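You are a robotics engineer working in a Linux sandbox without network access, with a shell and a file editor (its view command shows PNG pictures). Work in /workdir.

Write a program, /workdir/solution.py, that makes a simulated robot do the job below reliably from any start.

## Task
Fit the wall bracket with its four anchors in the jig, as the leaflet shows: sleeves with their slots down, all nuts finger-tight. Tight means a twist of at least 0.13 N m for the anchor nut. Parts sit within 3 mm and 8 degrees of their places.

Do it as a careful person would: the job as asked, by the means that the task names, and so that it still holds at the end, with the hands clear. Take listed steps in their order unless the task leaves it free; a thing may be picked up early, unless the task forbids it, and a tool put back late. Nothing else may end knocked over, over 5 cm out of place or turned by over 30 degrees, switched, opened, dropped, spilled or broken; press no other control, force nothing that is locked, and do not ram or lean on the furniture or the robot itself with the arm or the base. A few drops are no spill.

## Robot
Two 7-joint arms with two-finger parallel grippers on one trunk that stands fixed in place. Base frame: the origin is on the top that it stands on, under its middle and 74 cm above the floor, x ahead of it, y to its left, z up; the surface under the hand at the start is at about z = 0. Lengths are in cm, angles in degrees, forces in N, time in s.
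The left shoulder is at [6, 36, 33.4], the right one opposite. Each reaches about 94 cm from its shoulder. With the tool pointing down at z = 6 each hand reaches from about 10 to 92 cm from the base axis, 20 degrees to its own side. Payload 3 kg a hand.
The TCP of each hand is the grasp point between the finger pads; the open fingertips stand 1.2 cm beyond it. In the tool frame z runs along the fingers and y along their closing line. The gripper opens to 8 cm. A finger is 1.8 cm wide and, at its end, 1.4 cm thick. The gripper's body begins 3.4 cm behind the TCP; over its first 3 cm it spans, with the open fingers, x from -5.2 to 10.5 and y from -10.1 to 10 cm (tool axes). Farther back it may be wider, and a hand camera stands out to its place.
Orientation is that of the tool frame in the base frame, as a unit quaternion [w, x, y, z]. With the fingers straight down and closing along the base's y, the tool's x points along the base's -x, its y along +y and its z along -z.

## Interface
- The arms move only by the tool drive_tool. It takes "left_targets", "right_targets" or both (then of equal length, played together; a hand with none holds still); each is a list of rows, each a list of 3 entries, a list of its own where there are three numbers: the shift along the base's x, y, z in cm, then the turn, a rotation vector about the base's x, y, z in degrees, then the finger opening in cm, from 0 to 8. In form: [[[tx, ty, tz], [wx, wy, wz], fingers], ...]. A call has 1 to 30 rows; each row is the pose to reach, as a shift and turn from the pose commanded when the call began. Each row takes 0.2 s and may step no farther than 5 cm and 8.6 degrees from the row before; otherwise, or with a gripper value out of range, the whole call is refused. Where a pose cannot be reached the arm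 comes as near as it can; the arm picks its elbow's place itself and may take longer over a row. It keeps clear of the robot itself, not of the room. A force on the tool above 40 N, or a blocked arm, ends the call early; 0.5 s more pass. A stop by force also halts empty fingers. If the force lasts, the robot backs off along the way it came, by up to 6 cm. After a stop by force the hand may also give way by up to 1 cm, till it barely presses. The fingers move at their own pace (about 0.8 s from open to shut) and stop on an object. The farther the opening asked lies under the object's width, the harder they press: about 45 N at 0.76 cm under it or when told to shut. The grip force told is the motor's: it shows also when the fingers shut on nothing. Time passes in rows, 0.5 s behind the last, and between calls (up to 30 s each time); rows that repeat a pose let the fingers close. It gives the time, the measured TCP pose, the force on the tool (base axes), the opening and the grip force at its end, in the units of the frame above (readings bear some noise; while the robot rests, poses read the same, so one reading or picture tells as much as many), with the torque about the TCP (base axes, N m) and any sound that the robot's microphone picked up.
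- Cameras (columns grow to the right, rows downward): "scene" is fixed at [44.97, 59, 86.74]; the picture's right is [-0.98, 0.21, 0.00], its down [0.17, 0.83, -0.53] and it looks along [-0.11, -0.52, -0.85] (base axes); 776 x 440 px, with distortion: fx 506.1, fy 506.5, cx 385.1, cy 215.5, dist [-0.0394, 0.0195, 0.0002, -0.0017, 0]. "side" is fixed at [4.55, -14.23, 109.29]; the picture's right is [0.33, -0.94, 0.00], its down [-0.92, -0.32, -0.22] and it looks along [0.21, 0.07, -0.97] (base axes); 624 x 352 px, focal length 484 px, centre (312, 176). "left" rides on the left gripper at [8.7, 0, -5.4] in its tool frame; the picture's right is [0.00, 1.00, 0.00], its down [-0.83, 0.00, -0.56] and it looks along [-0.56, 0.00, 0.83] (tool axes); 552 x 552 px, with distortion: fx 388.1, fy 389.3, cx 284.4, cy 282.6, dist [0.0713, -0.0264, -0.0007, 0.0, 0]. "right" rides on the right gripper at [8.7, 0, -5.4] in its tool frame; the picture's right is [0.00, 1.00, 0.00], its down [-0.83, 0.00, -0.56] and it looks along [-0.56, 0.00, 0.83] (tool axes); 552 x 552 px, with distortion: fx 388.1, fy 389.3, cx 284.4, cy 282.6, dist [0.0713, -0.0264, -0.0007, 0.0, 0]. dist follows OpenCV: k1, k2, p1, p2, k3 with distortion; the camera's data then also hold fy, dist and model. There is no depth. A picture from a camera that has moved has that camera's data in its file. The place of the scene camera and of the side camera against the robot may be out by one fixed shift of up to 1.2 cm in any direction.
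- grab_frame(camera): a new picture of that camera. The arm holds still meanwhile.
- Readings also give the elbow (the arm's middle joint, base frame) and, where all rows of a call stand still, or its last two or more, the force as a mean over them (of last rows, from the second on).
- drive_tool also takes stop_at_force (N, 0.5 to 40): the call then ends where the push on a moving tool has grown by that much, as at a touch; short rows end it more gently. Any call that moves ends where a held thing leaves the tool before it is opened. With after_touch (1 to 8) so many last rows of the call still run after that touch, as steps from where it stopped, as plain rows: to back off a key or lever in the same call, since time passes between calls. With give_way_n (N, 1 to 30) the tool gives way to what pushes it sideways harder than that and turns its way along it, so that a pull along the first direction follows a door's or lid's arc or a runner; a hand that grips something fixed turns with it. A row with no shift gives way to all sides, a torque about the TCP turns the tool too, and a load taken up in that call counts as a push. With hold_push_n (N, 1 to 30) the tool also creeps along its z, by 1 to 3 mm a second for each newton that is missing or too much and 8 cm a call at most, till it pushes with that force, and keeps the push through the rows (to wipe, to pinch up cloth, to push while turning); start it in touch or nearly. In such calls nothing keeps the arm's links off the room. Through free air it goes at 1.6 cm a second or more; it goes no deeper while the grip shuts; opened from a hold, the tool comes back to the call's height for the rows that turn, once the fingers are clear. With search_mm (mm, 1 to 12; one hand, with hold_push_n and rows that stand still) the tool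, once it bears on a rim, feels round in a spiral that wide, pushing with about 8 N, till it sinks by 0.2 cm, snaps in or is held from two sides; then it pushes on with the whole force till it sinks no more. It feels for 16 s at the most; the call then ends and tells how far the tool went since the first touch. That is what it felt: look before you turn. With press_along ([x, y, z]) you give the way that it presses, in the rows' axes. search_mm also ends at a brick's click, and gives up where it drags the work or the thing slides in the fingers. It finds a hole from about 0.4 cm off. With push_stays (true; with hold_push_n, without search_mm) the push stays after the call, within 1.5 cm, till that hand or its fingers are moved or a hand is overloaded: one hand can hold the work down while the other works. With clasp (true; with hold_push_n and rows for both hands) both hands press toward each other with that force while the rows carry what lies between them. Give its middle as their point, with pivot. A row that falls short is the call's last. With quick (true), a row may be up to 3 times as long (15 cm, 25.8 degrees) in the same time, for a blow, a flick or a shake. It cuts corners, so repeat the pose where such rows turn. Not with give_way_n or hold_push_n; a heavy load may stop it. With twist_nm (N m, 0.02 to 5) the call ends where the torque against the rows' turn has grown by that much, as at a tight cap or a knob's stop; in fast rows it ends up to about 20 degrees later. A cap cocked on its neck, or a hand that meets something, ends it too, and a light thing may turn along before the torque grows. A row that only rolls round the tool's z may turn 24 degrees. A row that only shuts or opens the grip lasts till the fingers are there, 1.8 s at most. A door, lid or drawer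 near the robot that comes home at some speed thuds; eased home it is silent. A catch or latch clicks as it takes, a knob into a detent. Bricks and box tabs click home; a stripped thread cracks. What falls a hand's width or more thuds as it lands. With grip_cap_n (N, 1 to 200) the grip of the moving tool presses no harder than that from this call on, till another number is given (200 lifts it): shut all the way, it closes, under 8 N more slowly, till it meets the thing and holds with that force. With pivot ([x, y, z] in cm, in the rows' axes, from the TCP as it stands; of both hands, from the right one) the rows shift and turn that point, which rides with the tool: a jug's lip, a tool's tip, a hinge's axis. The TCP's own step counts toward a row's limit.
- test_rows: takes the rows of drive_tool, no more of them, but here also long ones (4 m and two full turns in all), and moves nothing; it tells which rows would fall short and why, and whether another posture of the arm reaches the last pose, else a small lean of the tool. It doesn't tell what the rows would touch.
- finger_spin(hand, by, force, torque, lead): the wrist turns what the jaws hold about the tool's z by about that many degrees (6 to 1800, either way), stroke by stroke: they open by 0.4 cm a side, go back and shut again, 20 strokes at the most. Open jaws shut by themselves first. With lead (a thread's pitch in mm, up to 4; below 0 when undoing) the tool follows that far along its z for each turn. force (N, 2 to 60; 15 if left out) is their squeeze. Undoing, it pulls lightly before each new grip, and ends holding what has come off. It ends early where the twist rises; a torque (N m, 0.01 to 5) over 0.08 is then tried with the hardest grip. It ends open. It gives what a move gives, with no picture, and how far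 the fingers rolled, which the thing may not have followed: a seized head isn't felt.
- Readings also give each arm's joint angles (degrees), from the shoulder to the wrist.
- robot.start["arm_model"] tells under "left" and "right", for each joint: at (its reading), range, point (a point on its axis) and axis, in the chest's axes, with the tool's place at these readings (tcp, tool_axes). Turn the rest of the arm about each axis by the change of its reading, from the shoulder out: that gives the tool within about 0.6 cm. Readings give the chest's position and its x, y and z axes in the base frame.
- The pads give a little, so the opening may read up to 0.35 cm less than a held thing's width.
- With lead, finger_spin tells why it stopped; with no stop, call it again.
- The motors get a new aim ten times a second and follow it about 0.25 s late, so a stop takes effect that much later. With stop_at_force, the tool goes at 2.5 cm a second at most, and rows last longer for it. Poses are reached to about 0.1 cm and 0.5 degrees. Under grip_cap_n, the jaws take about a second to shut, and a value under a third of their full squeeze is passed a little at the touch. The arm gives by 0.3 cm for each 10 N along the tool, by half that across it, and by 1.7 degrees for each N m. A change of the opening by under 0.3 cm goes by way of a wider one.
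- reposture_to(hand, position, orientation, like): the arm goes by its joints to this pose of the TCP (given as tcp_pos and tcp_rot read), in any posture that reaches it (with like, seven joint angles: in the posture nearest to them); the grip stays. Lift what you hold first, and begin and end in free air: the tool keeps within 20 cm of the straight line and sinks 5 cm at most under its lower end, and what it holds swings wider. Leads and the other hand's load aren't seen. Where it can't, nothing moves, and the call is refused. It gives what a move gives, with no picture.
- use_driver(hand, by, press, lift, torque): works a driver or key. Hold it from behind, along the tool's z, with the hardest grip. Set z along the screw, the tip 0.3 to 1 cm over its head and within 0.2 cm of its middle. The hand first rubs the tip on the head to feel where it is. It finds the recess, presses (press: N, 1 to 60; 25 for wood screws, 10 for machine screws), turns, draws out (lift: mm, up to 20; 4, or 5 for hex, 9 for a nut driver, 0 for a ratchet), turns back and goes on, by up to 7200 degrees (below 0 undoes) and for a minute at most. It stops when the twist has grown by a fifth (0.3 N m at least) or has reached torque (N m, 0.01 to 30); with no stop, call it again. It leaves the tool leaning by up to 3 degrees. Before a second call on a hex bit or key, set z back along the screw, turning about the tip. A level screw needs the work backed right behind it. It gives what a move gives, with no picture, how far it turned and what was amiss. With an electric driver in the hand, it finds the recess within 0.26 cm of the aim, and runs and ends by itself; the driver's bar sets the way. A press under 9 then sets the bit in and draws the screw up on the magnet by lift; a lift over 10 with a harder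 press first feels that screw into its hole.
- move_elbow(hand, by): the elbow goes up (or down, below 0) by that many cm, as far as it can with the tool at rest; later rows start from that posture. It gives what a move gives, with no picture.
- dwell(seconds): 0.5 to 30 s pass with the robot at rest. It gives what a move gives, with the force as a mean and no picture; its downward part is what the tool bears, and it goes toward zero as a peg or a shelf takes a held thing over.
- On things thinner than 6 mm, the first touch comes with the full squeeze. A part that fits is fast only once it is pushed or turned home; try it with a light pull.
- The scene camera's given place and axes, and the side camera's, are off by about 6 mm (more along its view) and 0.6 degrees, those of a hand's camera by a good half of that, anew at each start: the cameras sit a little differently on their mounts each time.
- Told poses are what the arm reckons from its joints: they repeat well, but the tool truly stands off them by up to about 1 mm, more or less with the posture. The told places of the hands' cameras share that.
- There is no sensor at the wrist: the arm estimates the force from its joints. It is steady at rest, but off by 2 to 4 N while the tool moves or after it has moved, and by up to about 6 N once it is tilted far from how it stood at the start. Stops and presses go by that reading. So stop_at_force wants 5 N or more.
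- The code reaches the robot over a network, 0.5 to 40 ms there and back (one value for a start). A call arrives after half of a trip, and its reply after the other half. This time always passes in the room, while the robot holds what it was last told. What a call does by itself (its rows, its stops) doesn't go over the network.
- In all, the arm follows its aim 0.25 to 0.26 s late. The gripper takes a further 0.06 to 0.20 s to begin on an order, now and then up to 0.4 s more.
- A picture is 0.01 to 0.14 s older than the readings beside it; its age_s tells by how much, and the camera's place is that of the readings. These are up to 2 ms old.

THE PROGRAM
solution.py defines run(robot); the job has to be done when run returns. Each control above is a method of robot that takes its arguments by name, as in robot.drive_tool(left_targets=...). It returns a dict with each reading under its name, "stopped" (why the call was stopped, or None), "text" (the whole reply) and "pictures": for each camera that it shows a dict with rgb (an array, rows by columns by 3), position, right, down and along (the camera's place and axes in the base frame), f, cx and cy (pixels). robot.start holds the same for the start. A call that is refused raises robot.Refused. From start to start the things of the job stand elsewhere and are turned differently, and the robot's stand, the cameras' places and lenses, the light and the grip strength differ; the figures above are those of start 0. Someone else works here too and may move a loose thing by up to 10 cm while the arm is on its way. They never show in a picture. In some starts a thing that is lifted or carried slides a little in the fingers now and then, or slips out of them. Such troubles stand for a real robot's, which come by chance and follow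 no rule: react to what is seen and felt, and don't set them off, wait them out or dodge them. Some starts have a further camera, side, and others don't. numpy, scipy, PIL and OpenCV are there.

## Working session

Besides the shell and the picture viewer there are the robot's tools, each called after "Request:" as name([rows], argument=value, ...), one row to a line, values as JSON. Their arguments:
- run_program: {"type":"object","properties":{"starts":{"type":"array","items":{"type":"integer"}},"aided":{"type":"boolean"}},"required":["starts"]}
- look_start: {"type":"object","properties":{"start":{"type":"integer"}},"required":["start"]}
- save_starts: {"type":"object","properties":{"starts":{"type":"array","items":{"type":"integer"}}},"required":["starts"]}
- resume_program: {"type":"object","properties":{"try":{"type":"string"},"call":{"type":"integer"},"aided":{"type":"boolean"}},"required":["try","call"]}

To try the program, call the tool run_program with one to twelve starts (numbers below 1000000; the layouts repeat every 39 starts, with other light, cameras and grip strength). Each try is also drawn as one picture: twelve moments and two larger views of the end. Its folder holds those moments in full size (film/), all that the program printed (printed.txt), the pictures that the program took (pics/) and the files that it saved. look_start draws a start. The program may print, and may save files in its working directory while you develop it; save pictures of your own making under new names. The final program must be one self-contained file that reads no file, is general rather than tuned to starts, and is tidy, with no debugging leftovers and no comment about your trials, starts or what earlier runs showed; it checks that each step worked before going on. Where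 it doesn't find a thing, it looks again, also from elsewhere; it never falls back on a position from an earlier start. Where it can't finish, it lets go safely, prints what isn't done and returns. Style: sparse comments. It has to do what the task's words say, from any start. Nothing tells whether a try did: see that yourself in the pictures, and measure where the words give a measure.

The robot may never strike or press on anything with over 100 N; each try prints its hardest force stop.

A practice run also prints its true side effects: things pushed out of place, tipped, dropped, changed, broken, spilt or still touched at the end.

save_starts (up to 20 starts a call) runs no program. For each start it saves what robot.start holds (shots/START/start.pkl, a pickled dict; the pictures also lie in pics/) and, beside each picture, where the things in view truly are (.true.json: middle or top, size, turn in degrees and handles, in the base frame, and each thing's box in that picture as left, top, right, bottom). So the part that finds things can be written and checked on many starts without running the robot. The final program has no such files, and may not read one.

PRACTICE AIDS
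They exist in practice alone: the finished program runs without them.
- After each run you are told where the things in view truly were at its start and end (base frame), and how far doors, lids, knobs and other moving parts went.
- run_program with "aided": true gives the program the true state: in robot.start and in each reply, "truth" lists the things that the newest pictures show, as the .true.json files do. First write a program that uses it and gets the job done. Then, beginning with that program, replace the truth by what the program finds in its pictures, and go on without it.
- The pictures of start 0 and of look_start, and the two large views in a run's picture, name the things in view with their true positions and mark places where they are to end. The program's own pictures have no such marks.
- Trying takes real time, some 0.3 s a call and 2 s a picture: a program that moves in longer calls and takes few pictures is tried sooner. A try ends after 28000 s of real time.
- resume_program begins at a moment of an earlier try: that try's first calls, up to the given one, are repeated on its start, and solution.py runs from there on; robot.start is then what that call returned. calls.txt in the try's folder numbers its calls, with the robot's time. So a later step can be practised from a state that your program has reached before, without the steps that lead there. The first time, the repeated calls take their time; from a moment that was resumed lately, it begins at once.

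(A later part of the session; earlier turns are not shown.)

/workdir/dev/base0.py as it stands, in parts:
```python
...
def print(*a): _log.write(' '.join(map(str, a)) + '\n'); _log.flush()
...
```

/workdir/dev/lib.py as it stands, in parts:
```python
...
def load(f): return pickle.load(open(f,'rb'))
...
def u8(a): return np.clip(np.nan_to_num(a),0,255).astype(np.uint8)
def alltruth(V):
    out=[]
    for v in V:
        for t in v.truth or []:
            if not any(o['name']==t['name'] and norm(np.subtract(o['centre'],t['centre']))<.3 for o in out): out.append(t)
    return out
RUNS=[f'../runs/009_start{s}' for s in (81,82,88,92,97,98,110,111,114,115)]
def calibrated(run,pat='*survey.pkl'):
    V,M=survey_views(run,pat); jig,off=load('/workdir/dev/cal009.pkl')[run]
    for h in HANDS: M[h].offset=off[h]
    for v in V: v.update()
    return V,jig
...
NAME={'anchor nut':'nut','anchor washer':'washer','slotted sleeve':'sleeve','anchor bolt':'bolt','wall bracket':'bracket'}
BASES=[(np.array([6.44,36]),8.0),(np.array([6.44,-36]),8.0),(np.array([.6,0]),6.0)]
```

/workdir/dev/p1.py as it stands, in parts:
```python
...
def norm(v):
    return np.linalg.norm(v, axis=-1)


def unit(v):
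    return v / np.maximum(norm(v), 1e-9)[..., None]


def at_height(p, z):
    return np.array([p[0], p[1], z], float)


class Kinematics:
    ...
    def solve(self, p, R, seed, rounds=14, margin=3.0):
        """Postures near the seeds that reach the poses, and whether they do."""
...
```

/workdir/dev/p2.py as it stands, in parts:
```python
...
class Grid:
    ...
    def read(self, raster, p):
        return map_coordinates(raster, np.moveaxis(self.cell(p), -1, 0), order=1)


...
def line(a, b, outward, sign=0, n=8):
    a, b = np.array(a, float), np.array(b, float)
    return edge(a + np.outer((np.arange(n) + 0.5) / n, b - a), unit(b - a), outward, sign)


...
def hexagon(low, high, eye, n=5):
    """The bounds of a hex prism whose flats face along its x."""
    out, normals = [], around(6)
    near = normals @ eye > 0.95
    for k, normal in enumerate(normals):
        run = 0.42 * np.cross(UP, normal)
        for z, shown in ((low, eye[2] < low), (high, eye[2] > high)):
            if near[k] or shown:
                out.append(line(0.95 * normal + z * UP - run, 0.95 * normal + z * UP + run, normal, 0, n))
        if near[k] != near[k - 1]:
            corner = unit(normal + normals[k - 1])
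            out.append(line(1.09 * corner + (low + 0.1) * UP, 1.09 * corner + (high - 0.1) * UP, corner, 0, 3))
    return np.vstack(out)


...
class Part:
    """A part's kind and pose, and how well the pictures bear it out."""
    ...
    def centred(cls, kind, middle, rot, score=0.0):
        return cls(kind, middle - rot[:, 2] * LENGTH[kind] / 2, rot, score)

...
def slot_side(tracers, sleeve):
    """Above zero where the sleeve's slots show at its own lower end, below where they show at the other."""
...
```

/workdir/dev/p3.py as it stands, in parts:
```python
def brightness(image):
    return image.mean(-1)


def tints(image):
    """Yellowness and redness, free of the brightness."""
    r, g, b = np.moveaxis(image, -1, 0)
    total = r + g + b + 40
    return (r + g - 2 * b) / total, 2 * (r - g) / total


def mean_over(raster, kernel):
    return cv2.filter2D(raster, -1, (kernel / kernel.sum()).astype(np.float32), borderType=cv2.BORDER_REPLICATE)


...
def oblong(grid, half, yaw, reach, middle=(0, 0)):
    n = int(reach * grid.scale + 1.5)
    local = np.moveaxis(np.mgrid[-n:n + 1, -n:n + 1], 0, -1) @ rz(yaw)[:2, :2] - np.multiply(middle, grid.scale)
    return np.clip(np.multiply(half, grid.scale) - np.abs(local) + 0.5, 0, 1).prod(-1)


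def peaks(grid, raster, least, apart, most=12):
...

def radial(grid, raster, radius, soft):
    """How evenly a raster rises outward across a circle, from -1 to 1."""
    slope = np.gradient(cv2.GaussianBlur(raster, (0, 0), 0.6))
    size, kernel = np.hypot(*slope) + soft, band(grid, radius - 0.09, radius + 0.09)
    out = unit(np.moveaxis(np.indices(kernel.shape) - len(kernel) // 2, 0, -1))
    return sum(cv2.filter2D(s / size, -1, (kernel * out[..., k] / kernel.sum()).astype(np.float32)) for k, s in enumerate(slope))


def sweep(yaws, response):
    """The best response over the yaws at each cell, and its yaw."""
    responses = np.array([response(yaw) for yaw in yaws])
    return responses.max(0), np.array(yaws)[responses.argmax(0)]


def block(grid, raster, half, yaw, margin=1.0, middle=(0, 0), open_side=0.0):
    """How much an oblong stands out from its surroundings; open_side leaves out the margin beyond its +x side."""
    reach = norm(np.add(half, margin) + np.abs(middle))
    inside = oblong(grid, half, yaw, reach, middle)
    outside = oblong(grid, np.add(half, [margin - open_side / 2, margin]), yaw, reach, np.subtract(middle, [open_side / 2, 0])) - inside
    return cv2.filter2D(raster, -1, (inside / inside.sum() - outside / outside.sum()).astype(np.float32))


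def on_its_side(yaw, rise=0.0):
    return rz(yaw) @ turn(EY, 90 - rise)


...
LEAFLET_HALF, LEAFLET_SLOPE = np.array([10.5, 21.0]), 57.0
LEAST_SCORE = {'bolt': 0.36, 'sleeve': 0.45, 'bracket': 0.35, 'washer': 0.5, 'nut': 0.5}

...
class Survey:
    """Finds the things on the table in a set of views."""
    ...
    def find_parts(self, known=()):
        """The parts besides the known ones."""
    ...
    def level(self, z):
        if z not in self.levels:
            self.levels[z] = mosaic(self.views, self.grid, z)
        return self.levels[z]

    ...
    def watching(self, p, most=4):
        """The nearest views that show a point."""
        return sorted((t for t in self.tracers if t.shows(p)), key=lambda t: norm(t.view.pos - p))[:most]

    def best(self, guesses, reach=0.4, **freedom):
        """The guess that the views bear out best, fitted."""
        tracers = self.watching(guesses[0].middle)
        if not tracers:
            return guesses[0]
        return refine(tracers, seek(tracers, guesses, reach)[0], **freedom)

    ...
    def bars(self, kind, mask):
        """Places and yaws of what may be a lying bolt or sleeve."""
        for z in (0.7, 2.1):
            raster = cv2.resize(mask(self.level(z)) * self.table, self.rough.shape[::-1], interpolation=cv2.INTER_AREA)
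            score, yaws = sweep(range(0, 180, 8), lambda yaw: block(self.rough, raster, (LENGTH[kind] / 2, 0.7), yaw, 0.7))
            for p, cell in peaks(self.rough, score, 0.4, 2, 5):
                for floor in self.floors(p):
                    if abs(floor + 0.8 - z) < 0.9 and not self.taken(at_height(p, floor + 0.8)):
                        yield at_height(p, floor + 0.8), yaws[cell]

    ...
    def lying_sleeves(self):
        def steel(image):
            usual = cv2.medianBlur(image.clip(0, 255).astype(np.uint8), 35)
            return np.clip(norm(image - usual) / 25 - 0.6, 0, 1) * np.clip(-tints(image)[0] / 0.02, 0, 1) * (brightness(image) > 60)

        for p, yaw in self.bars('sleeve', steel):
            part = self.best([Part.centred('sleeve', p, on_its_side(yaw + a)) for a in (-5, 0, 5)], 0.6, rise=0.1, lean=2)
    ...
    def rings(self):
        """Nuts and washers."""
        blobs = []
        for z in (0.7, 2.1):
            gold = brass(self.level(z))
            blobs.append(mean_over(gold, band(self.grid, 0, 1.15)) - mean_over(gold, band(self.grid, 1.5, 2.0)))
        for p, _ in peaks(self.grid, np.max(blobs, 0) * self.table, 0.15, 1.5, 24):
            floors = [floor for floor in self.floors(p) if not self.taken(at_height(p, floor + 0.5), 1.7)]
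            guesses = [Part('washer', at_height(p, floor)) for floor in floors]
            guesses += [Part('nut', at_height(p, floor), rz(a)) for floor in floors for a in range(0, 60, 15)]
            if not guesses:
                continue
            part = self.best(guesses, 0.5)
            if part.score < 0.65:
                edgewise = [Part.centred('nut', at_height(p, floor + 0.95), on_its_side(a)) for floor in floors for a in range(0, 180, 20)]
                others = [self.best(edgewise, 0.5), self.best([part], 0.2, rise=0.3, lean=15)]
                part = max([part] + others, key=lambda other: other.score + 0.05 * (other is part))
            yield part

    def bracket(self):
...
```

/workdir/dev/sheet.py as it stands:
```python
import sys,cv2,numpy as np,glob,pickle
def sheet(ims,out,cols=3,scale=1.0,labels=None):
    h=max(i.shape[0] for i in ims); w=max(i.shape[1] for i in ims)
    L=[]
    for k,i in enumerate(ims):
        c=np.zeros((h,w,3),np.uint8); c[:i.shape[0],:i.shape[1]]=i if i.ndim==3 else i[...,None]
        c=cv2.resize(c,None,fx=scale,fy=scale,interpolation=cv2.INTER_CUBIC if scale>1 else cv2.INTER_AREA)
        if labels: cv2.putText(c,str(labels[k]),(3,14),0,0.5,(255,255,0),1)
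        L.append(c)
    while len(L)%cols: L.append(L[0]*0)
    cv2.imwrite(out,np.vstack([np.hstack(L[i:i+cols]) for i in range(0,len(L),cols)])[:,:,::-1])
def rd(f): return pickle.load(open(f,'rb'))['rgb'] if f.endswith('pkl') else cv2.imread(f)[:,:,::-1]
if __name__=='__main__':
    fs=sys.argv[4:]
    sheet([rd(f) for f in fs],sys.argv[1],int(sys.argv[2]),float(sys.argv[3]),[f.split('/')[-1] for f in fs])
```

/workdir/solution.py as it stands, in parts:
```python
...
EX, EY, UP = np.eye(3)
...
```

View /tmp/a.png

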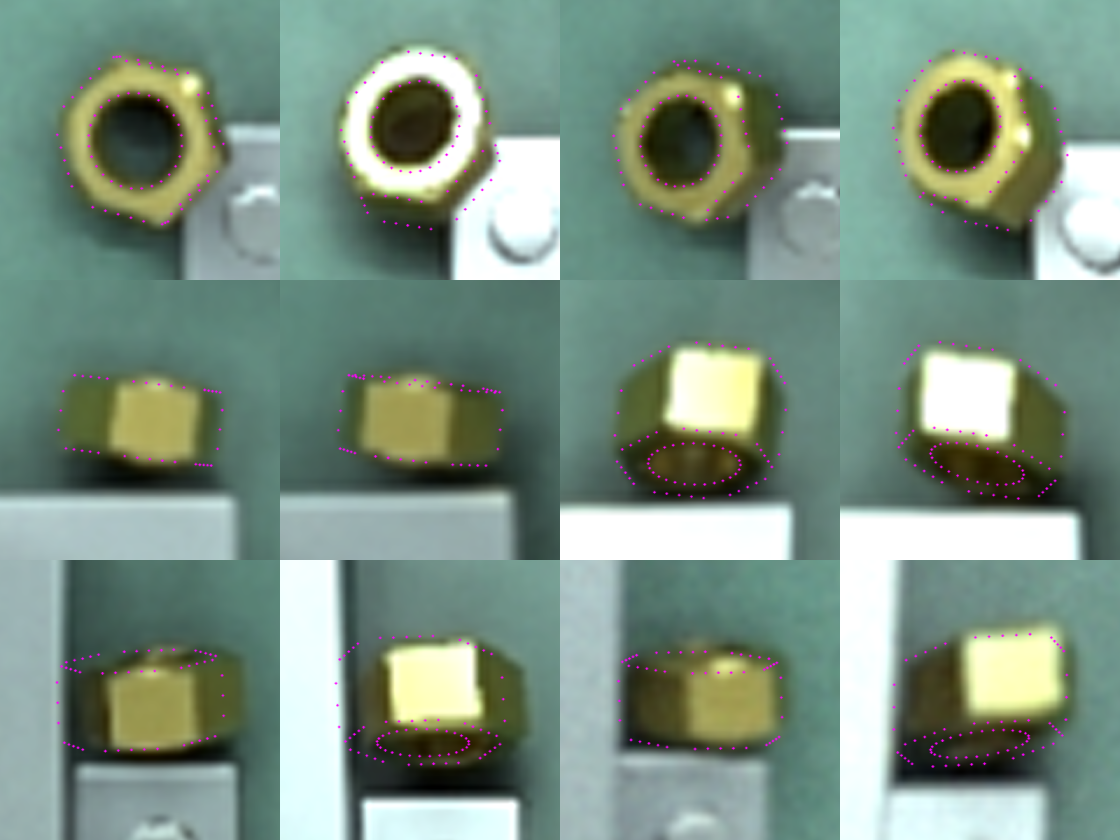

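```bash
cd /workdir/dev; python - <<'E'
s=open('p2.py').read()
s=s.replace('''        if near[k] != near[k - 1]:
            corner = unit(normal + normals[k - 1])
            out.append(line(1.09 * corner + (low + 0.1) * UP, 1.09 * corner + (high - 0.1) * UP, corner, 0, 3))''','''        if near[k] or near[k - 1]:
            corner, count = unit(normal + normals[k - 1]), 1 + int(6 * norm(unit(eye)[:2]) ** 2)
            out.append(line(1.09 * corner + (low + 0.1) * UP, 1.09 * corner + (high - 0.1) * UP, corner, 0, count))''')
open('p2.py','w').write(s)
E
cat > t.py <<'E'
from lib import *
ims=[]
for run in RUNS[2],RUNS[7]:
    V,jig=calibrated(run); S=Survey(V,[-4,jig[1]-61],[64,jig[1]+61],jig,BASES)
    image=S.level(.7); usual = cv2.medianBlur(image.clip(0, 255).astype(np.uint8), 35)
    m=np.clip(norm(image - usual) / 25 - 0.6, 0, 1) * np.clip(-tints(image)[0] / 0.02, 0, 1) * (brightness(image) > 60)*S.table
    raster = cv2.resize(m, S.rough.shape[::-1], interpolation=cv2.INTER_AREA)
    score, yaws = sweep(range(0, 180, 8), lambda yaw: block(S.rough, raster, (3, 0.7), yaw, 0.7))
    print([(p,score[c]) for p,c in peaks(S.rough,score,.2,2,8)])
    ims+=[u8(m*255),u8(cv2.resize(score,None,fx=2,fy=2)*400)]
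sheet(ims,'/tmp/a.png',2,1)
E
python t.py
```

```text
[(array([  0.  , -43.04]), np.float32(0.48135555)), (array([13.33, 11.96]), np.float32(0.44433343)), (array([ 59.  , -11.37]), np.float32(0.44240397)), (array([ 0.67, 42.96]), np.float32(0.4369507)), (array([ 61.33, -11.71]), np.float32(0.43654442)), (array([  6.33, -44.71]), np.float32(0.4316303)), (array([37.33, 10.29]), np.float32(0.43065083)), (array([50.67, 27.96]), np.float32(0.4060652))]
[(array([-0.33, 28.32]), np.float32(0.5443642)), (array([-2.67, -8.02]), np.float32(0.52842927)), (array([ 4.  , 27.65]), np.float32(0.5212051)), (array([ 26.  , -14.35]), np.float32(0.5013598)), (array([ 6.67, 44.65]), np.float32(0.49824226)), (array([  0.67, -28.35]), np.float32(0.49421266)), (array([ 56.67, -29.35]), np.float32(0.46388736)), (array([ 37.33, -10.02]), np.float32(0.46331698))]
```

View /tmp/a.png

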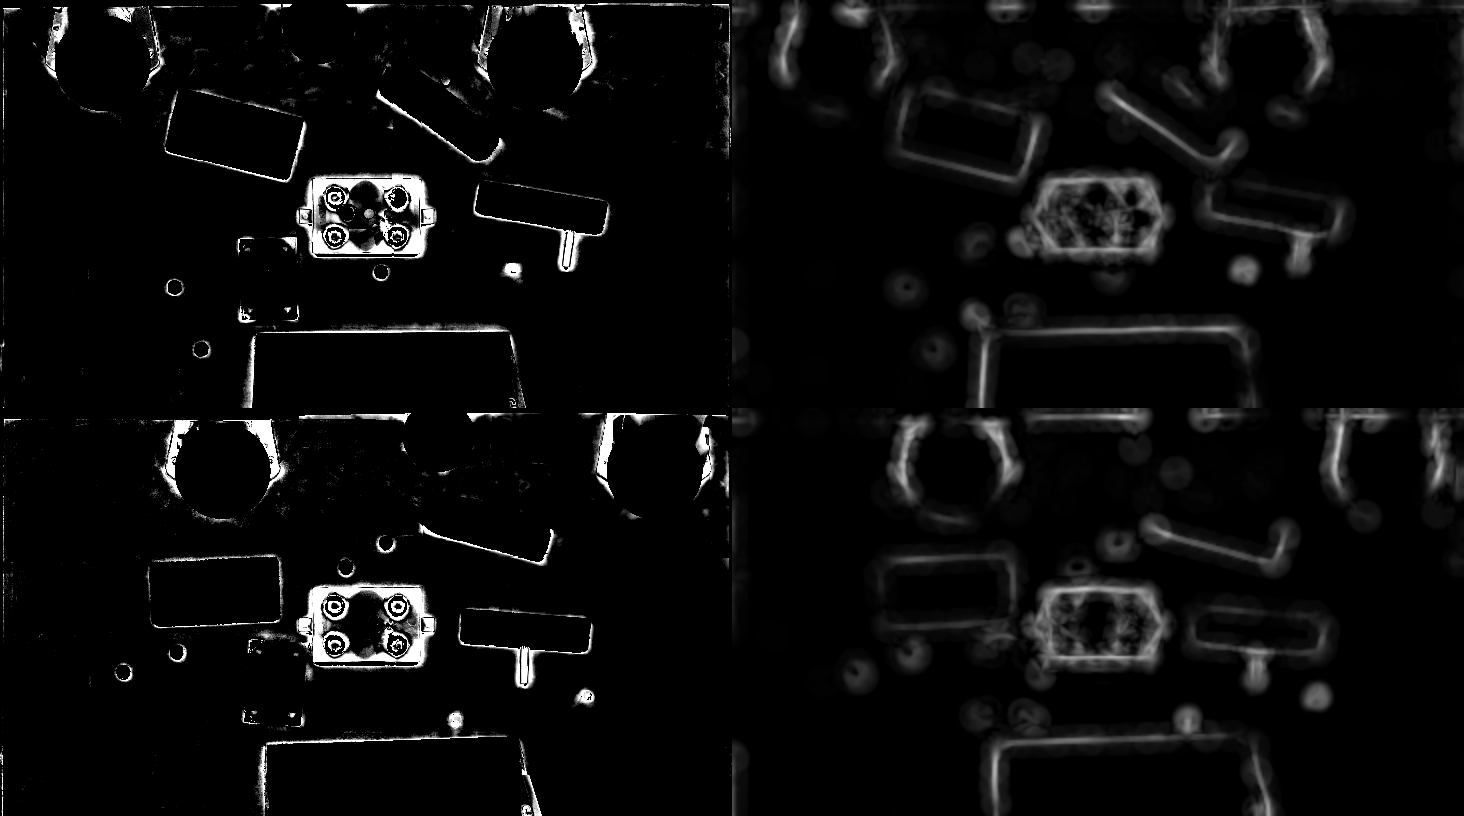

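```bash
cd /workdir/dev; python - <<'E'
s=open('p3.py').read()
s=s.replace('''lambda yaw: block(self.rough, raster, (LENGTH[kind] / 2, 0.7), yaw, 0.7))''','''lambda yaw: ridge(self.rough, raster, LENGTH[kind] / 2, yaw))''')
s=s.replace('''        def steel(image):
            usual = cv2.medianBlur(image.clip(0, 255).astype(np.uint8), 35)
            return np.clip(norm(image - usual) / 25 - 0.6, 0, 1) * np.clip(-tints(image)[0] / 0.02, 0, 1) * (brightness(image) > 60)

''','')
s=s.replace('''def radial(''','''def steel(image):
    return np.clip(image[..., 2] - image[..., 0], 12, 55) / 22


def radial(''')
s=s.replace('''def on_its_side''','''def ridge(grid, raster, half, yaw):
    """How much a bar stands out from both of its sides."""
    strips = [mean_over(raster, oblong(grid, (half, 0.45), yaw, half + 1, (0, y))) for y in (0, -1.3, 1.3)]
    return strips[0] - np.maximum(strips[1], strips[2])


def on_its_side''')
s=s.replace("raster = cv2.resize(mask(self.level(z)) * self.table, self.rough.shape[::-1], interpolation=cv2.INTER_AREA)","raster = cv2.blur(mask(self.level(z)), (3, 3))[::2, ::2]")
s=s.replace("peaks(self.rough, score, 0.4, 2, 5)","peaks(self.rough, score * self.table[::2, ::2], 0.35, 2, 6)")
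s=s.replace('''            part = self.best(guesses, 0.5)
            if part.score < 0.65:
                edgewise = [Part.centred('nut', at_height(p, floor + 0.95), on_its_side(a)) for floor in floors for a in range(0, 180, 20)]
                others = [self.best(edgewise, 0.5), self.best([part], 0.2, rise=0.3, lean=15)]
                part = max([part] + others, key=lambda other: other.score + 0.05 * (other is part))
            yield part
''','''            part = self.best(guesses, 0.5)
            others = [self.best([part], 0.1, rise=0.3, lean=15)]
            if part.score < 0.65:
                poses = itertools.product(floors, range(0, 180, 20))
                others.append(self.best([Part.centred('nut', at_height(p, z + 0.95), on_its_side(a)) for z, a in poses], 0.5))
            yield max([part] + others, key=lambda other: other.score + 0.03 * (other is part) + 0.04 * other.lying)
''')
s=s.replace("'washer': 0.5, 'nut': 0.5}","'washer': 0.48, 'nut': 0.45}").replace("'sleeve': 0.45,","'sleeve': 0.42,")
open('p3.py','w').write(s)
E
cat > ts.py <<'E'
from lib import *
for run in RUNS[int(sys.argv[1])::2]:
    V,jig=calibrated(run); T=[t for t in alltruth(V) if t['name'] in NAME]; t0=time.time()
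    S=Survey(V,[-4,jig[1]-61],[64,jig[1]+61],jig,BASES)
    P=S.find_parts(); good=[];bad=[]
    for p in P:
        m=[t for t in T if NAME[t['name']]==p.kind and norm(p.middle-t['centre'])<.45]
        if m: good.append('%s%.2f'%(p.kind[0],p.score)+(' (tilt %.0f/%d yaw %.0f/%d %.2f)'%(p.tilt,m[0]['tilt'],p.yaw,m[0]['yaw'],slot_side(S.watching(p.middle),p) if p.kind=='sleeve' else 0) if p.tilt>3 or m[0]['tilt'] else '[%.1f]'%slot_side(S.watching(p.middle),p) if p.kind=='sleeve' else '')); m[0]['hit']=1
        else: bad.append('%s%.2f%s T%.0f'%(p.kind,p.score,np.round(p.middle,1),p.tilt))
    print(run[-3:],'%.1fs'%(time.time()-t0),' '.join(good),'\n  EXTRA',' '.join(bad),'  MISSED',[(t['name'],t['centre'],t['tilt']) for t in T if 'hit' not in t])
E
(python ts.py 0 > /tmp/o0 & python ts.py 1 > /tmp/o1; wait); cat /tmp/o0 /tmp/o1
```

```text
t81 10.5s b0.57 b0.50 b0.47 b0.41 b0.60 s0.68[0.3] s0.66[0.2] s0.63[0.3] s0.63[0.5] w0.88 w0.88 w0.84 w0.84 n0.79 n0.78 n0.77 (tilt 17/18 yaw 45/165 0.00) 
  EXTRA nut0.72[42.6 17.1  0.5] T0   MISSED []
t88 9.3s b0.74 b0.72 b0.68 b0.60 b0.59 s0.68[0.0] s0.68[0.3] s0.65[0.4] s0.57 (tilt 91/90 yaw -8/82 1.00) w0.79 w0.76 w0.75 n0.74 n0.74 w0.73 n0.71 
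  EXTRA nut0.75[41.2 10.4  0.5] T0   MISSED []
t97 9.9s b0.72 b0.68 b0.65 b0.65 b0.52 s0.73[0.1] s0.68[0.2] s0.65[0.4] s0.64[0.2] n0.80 n0.77 w0.74 w0.74 w0.70 n0.67 w0.60 
  EXTRA nut0.79[ 15.7 -24.9   0.4] T0   MISSED []
110 11.4s b0.49 b0.45 b0.40 b0.37 b0.56 s0.66[0.1] s0.61[0.5] s0.57[0.6] s0.56 (tilt 89/90 yaw 22/-66 0.14) n0.80 n0.77 n0.77 w0.75 w0.73 w0.71 w0.60 
  EXTRA nut0.70[ 23.8 -15.    1.6] T0   MISSED []
114 11.6s b0.68 b0.63 b0.60 b0.57 b0.54 s0.68[0.4] s0.67[0.3] s0.65[0.5] s0.58 (tilt 90/90 yaw 1/89 0.44) n0.75 w0.69 w0.67 w0.65 n0.65 (tilt 4/0 yaw 25/-93 0.00) w0.58 n0.52 (tilt 90/90 yaw 3/95 0.00) 
  EXTRA nut0.75[ 14.4 -17.6   0.5] T0   MISSED []
t82 10.1s b0.59 b0.57 b0.53 b0.51 b0.61 s0.72[0.7] s0.66[0.5] s0.64[0.8] s0.58 (tilt 90/90 yaw 17/-73 0.53) w0.83 w0.78 n0.78 n0.77 n0.76 w0.76 w0.76 
  EXTRA nut0.77[40.5  7.4  0.5] T0   MISSED []
t92 9.7s b0.57 b0.57 b0.57 b0.56 b0.58 s0.74[0.4] s0.68[0.5] s0.66[0.4] s0.61[0.3] n0.82 n0.81 w0.79 w0.76 w0.76 w0.72 n0.61 (tilt 90/90 yaw -7/85 0.00) 
  EXTRA nut0.79[ 34.6 -19.4   0.4] T0   MISSED []
t98 10.0s b0.64 b0.56 b0.50 b0.43 b0.61 s0.68[0.5] s0.67[0.6] s0.64[0.5] s0.56 (tilt 90/90 yaw 11/101 1.10) w0.78 n0.78 w0.76 w0.74 n0.72 n0.71 w0.70 
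  EXTRA nut0.74[37.8 -9.4  0.5] T0   MISSED []
111 11.0s b0.76 b0.71 b0.68 b0.67 b0.54 s0.64[0.2] s0.64[0.4] s0.63[0.6] s0.56 (tilt 89/90 yaw 0/88 0.72) n0.80 n0.77 n0.75 w0.75 w0.74 w0.65 w0.62 
  EXTRA nut0.77[ 36.6 -43.6   0.5] T0   MISSED []
115 10.2s b0.64 b0.61 b0.54 b0.49 b0.61 s0.69[0.5] s0.68[0.3] s0.59[0.3] s0.54 (tilt 89/90 yaw 98/-171 0.19) n0.81 n0.77 w0.76 w0.75 w0.74 w0.70 n0.70 
  EXTRA nut0.76[ 40.3 -35.2   0.5] T0   MISSED []
```

```bash
cd /workdir/dev; ls ../shots/1/pics ../shots/2/pics; python sheet.py /tmp/a.png 2 1.1 ../shots/0/pics/000_side.png ../shots/7/pics/000_scene.png ../shots/32/pics/000_scene.png ../runs/009_start110/snap_028_right_survey.pkl ../shots/30/pics/000_scene.png  ../shots/19/pics/000_scene.png
```

```text
../shots/1/pics:
000_left.json
000_left.png
000_left.true.json
000_right.json
000_right.png
000_right.true.json
000_scene.json
000_scene.png
000_scene.true.json
000_side.json
000_side.png
000_side.true.json

../shots/2/pics:
000_left.json
000_left.png
000_left.true.json
000_right.json
000_right.png
000_right.true.json
000_scene.json
000_scene.png
000_scene.true.json
000_side.json
000_side.png
000_side.true.json
```

View /tmp/a.png

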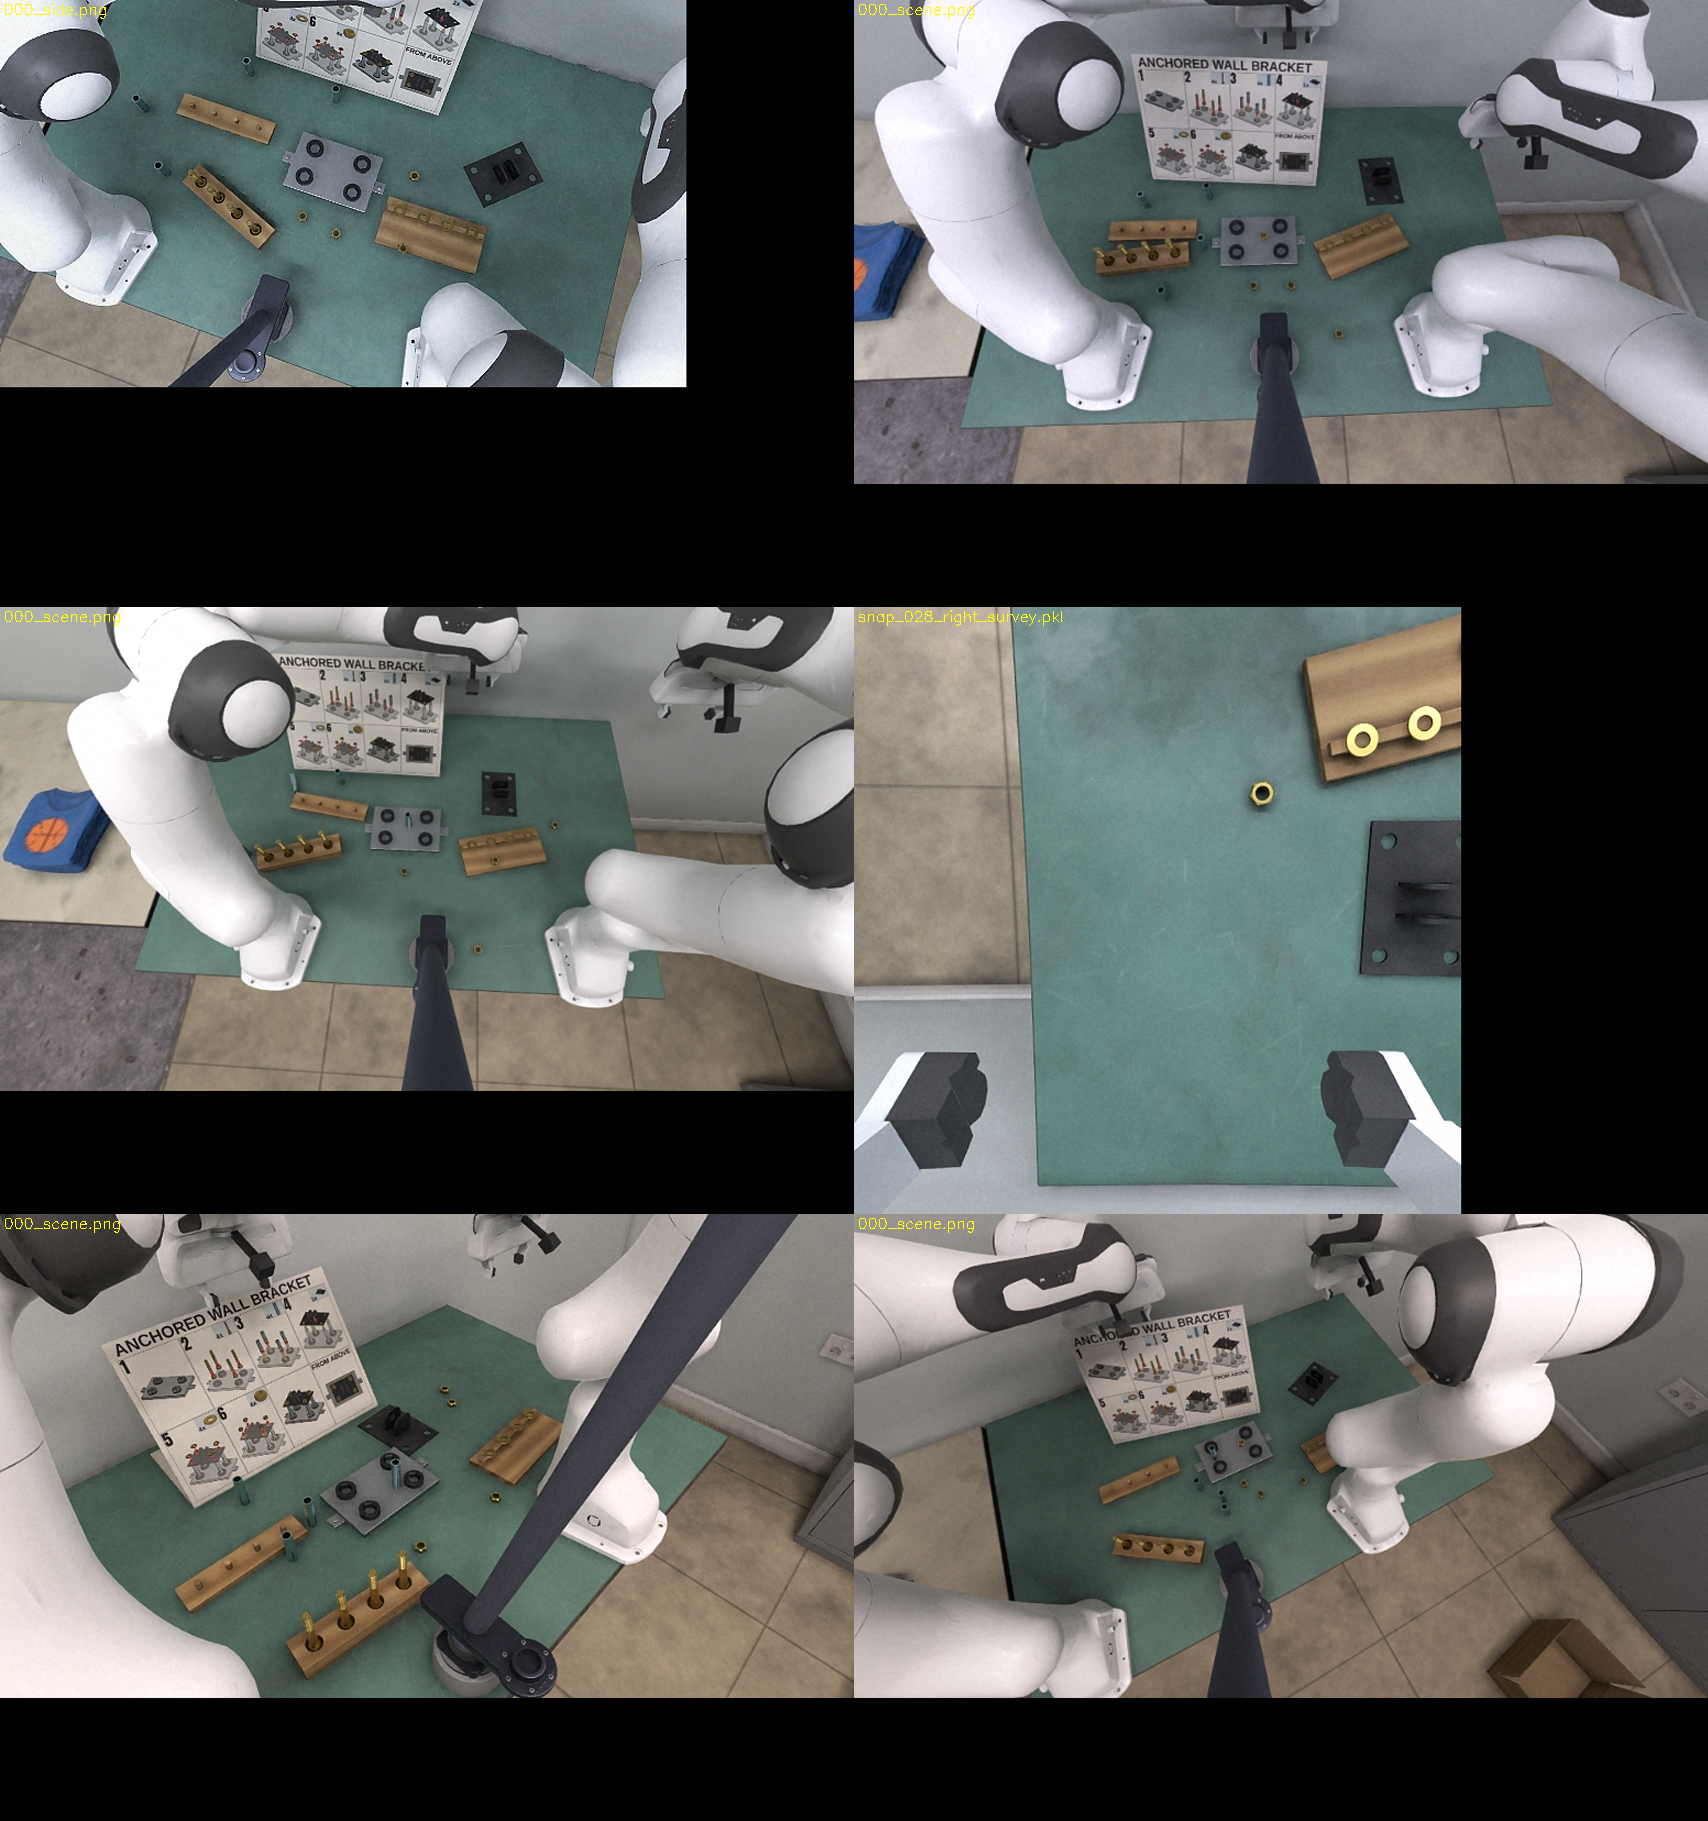

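```bash
cd /workdir/dev; cat > t.py <<'E'
from lib import *
def ray(s,cam,px):
    c=json.load(open(f'../shots/{s}/pics/000_{cam}.json')); c=c.get('camera',c)
    d=(px[0]-c['cx'])/c['f']*np.array(c['right'])+(px[1]-c['cy'])/c['f']*np.array(c['down'])+np.array(c['along']); return np.array(c['position']),unit(d)
def tri(L):
    A=0;b=0
    for o,d in L: P=np.eye(3)-np.outer(d,d); A=A+P; b=b+P@o
    x=np.linalg.solve(A,b); return x,[round(norm(np.cross(x-o,d)),1) for o,d in L]
print(tri([ray(0,'side',(249,252)),ray(7,'scene',(381,285)),ray(32,'scene',(394,280)),ray(30,'scene',(394,337)),ray(19,'scene',(338,302))]))
print(tri([ray(0,'side',(238,284)),ray(7,'scene',(381,314)),ray(32,'scene',(394,309)),ray(30,'scene',(435,371)),ray(19,'scene',(349,325))]))
print(tri([ray(0,'side',(222,330)),ray(30,'scene',(483,410))]))
for px in ((435,371),(560,200),(690,0)):
    o,d=ray(30,'scene',px); k=-o[1]/d[1]; print(o,o+k*d)
E
python t.py; grep -o '"model".*' ../start0/pics/000_scene.json | head -3; python - <<'E'
import pickle,numpy as np
S=pickle.load(open('/workdir/shots/0/start.pkl','rb'))
print(S['arm_model']['left'])
E
```

```text
(array([ 7.64,  0.05, 10.76]), [np.float64(0.8), np.float64(0.4), np.float64(1.0), np.float64(0.5), np.float64(0.7)])
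(array([ 1.09, -0.15, 10.43]), [np.float64(0.9), np.float64(0.5), np.float64(1.1), np.float64(1.2), np.float64(1.3)])
(array([-8.5 , -0.19, 10.98]), [np.float64(0.5), np.float64(0.5)])
[-17.8   27.01  69.7 ] [-0.04  0.   10.15]
[-17.8   27.01  69.7 ] [-8.57  0.   47.03]
[-17.8   27.01  69.7 ] [-11.34   0.    61.76]
"model": "radial", "age_s": 0.094}
{'at': [31.72, 21.15, 5.23, 96.5, -2.09, 62.44, 37.55], 'range': [[-164.0, 164.0], [-99.0, 99.0], [-164.0, 164.0], [6.0, 174.0], [-164.0, 164.0], [-33.0, 179.0], [-209.0, 119.0]], 'point': [[6.0, 36.0, 0.0], [6.0, 36.0, 0.0], [15.7, 30.01, 29.48], [21.82, 25.34, 26.51], [52.01, 2.49, 16.06], [52.01, 2.49, 16.06], [58.98, -2.88, 5.36]], 'axis': [[0.0, 0.0, -1.0], [0.5258, 0.8506, 0.0], [-0.3069, 0.1897, -0.9326], [0.5959, 0.8024, -0.0329], [-0.7026, 0.5408, 0.4625], [0.6097, 0.7926, -0.0006], [0.0001, 0.0006, 1.0]], 'slides': [False, False, False, False, False, False, False], 'tcp': [58.98, -2.89, -4.64], 'tool_axes': [[-1.0, 0.0003, 0.0001], [0.0003, 1.0, -0.0006], [-0.0001, -0.0006, -1.0]]}
```

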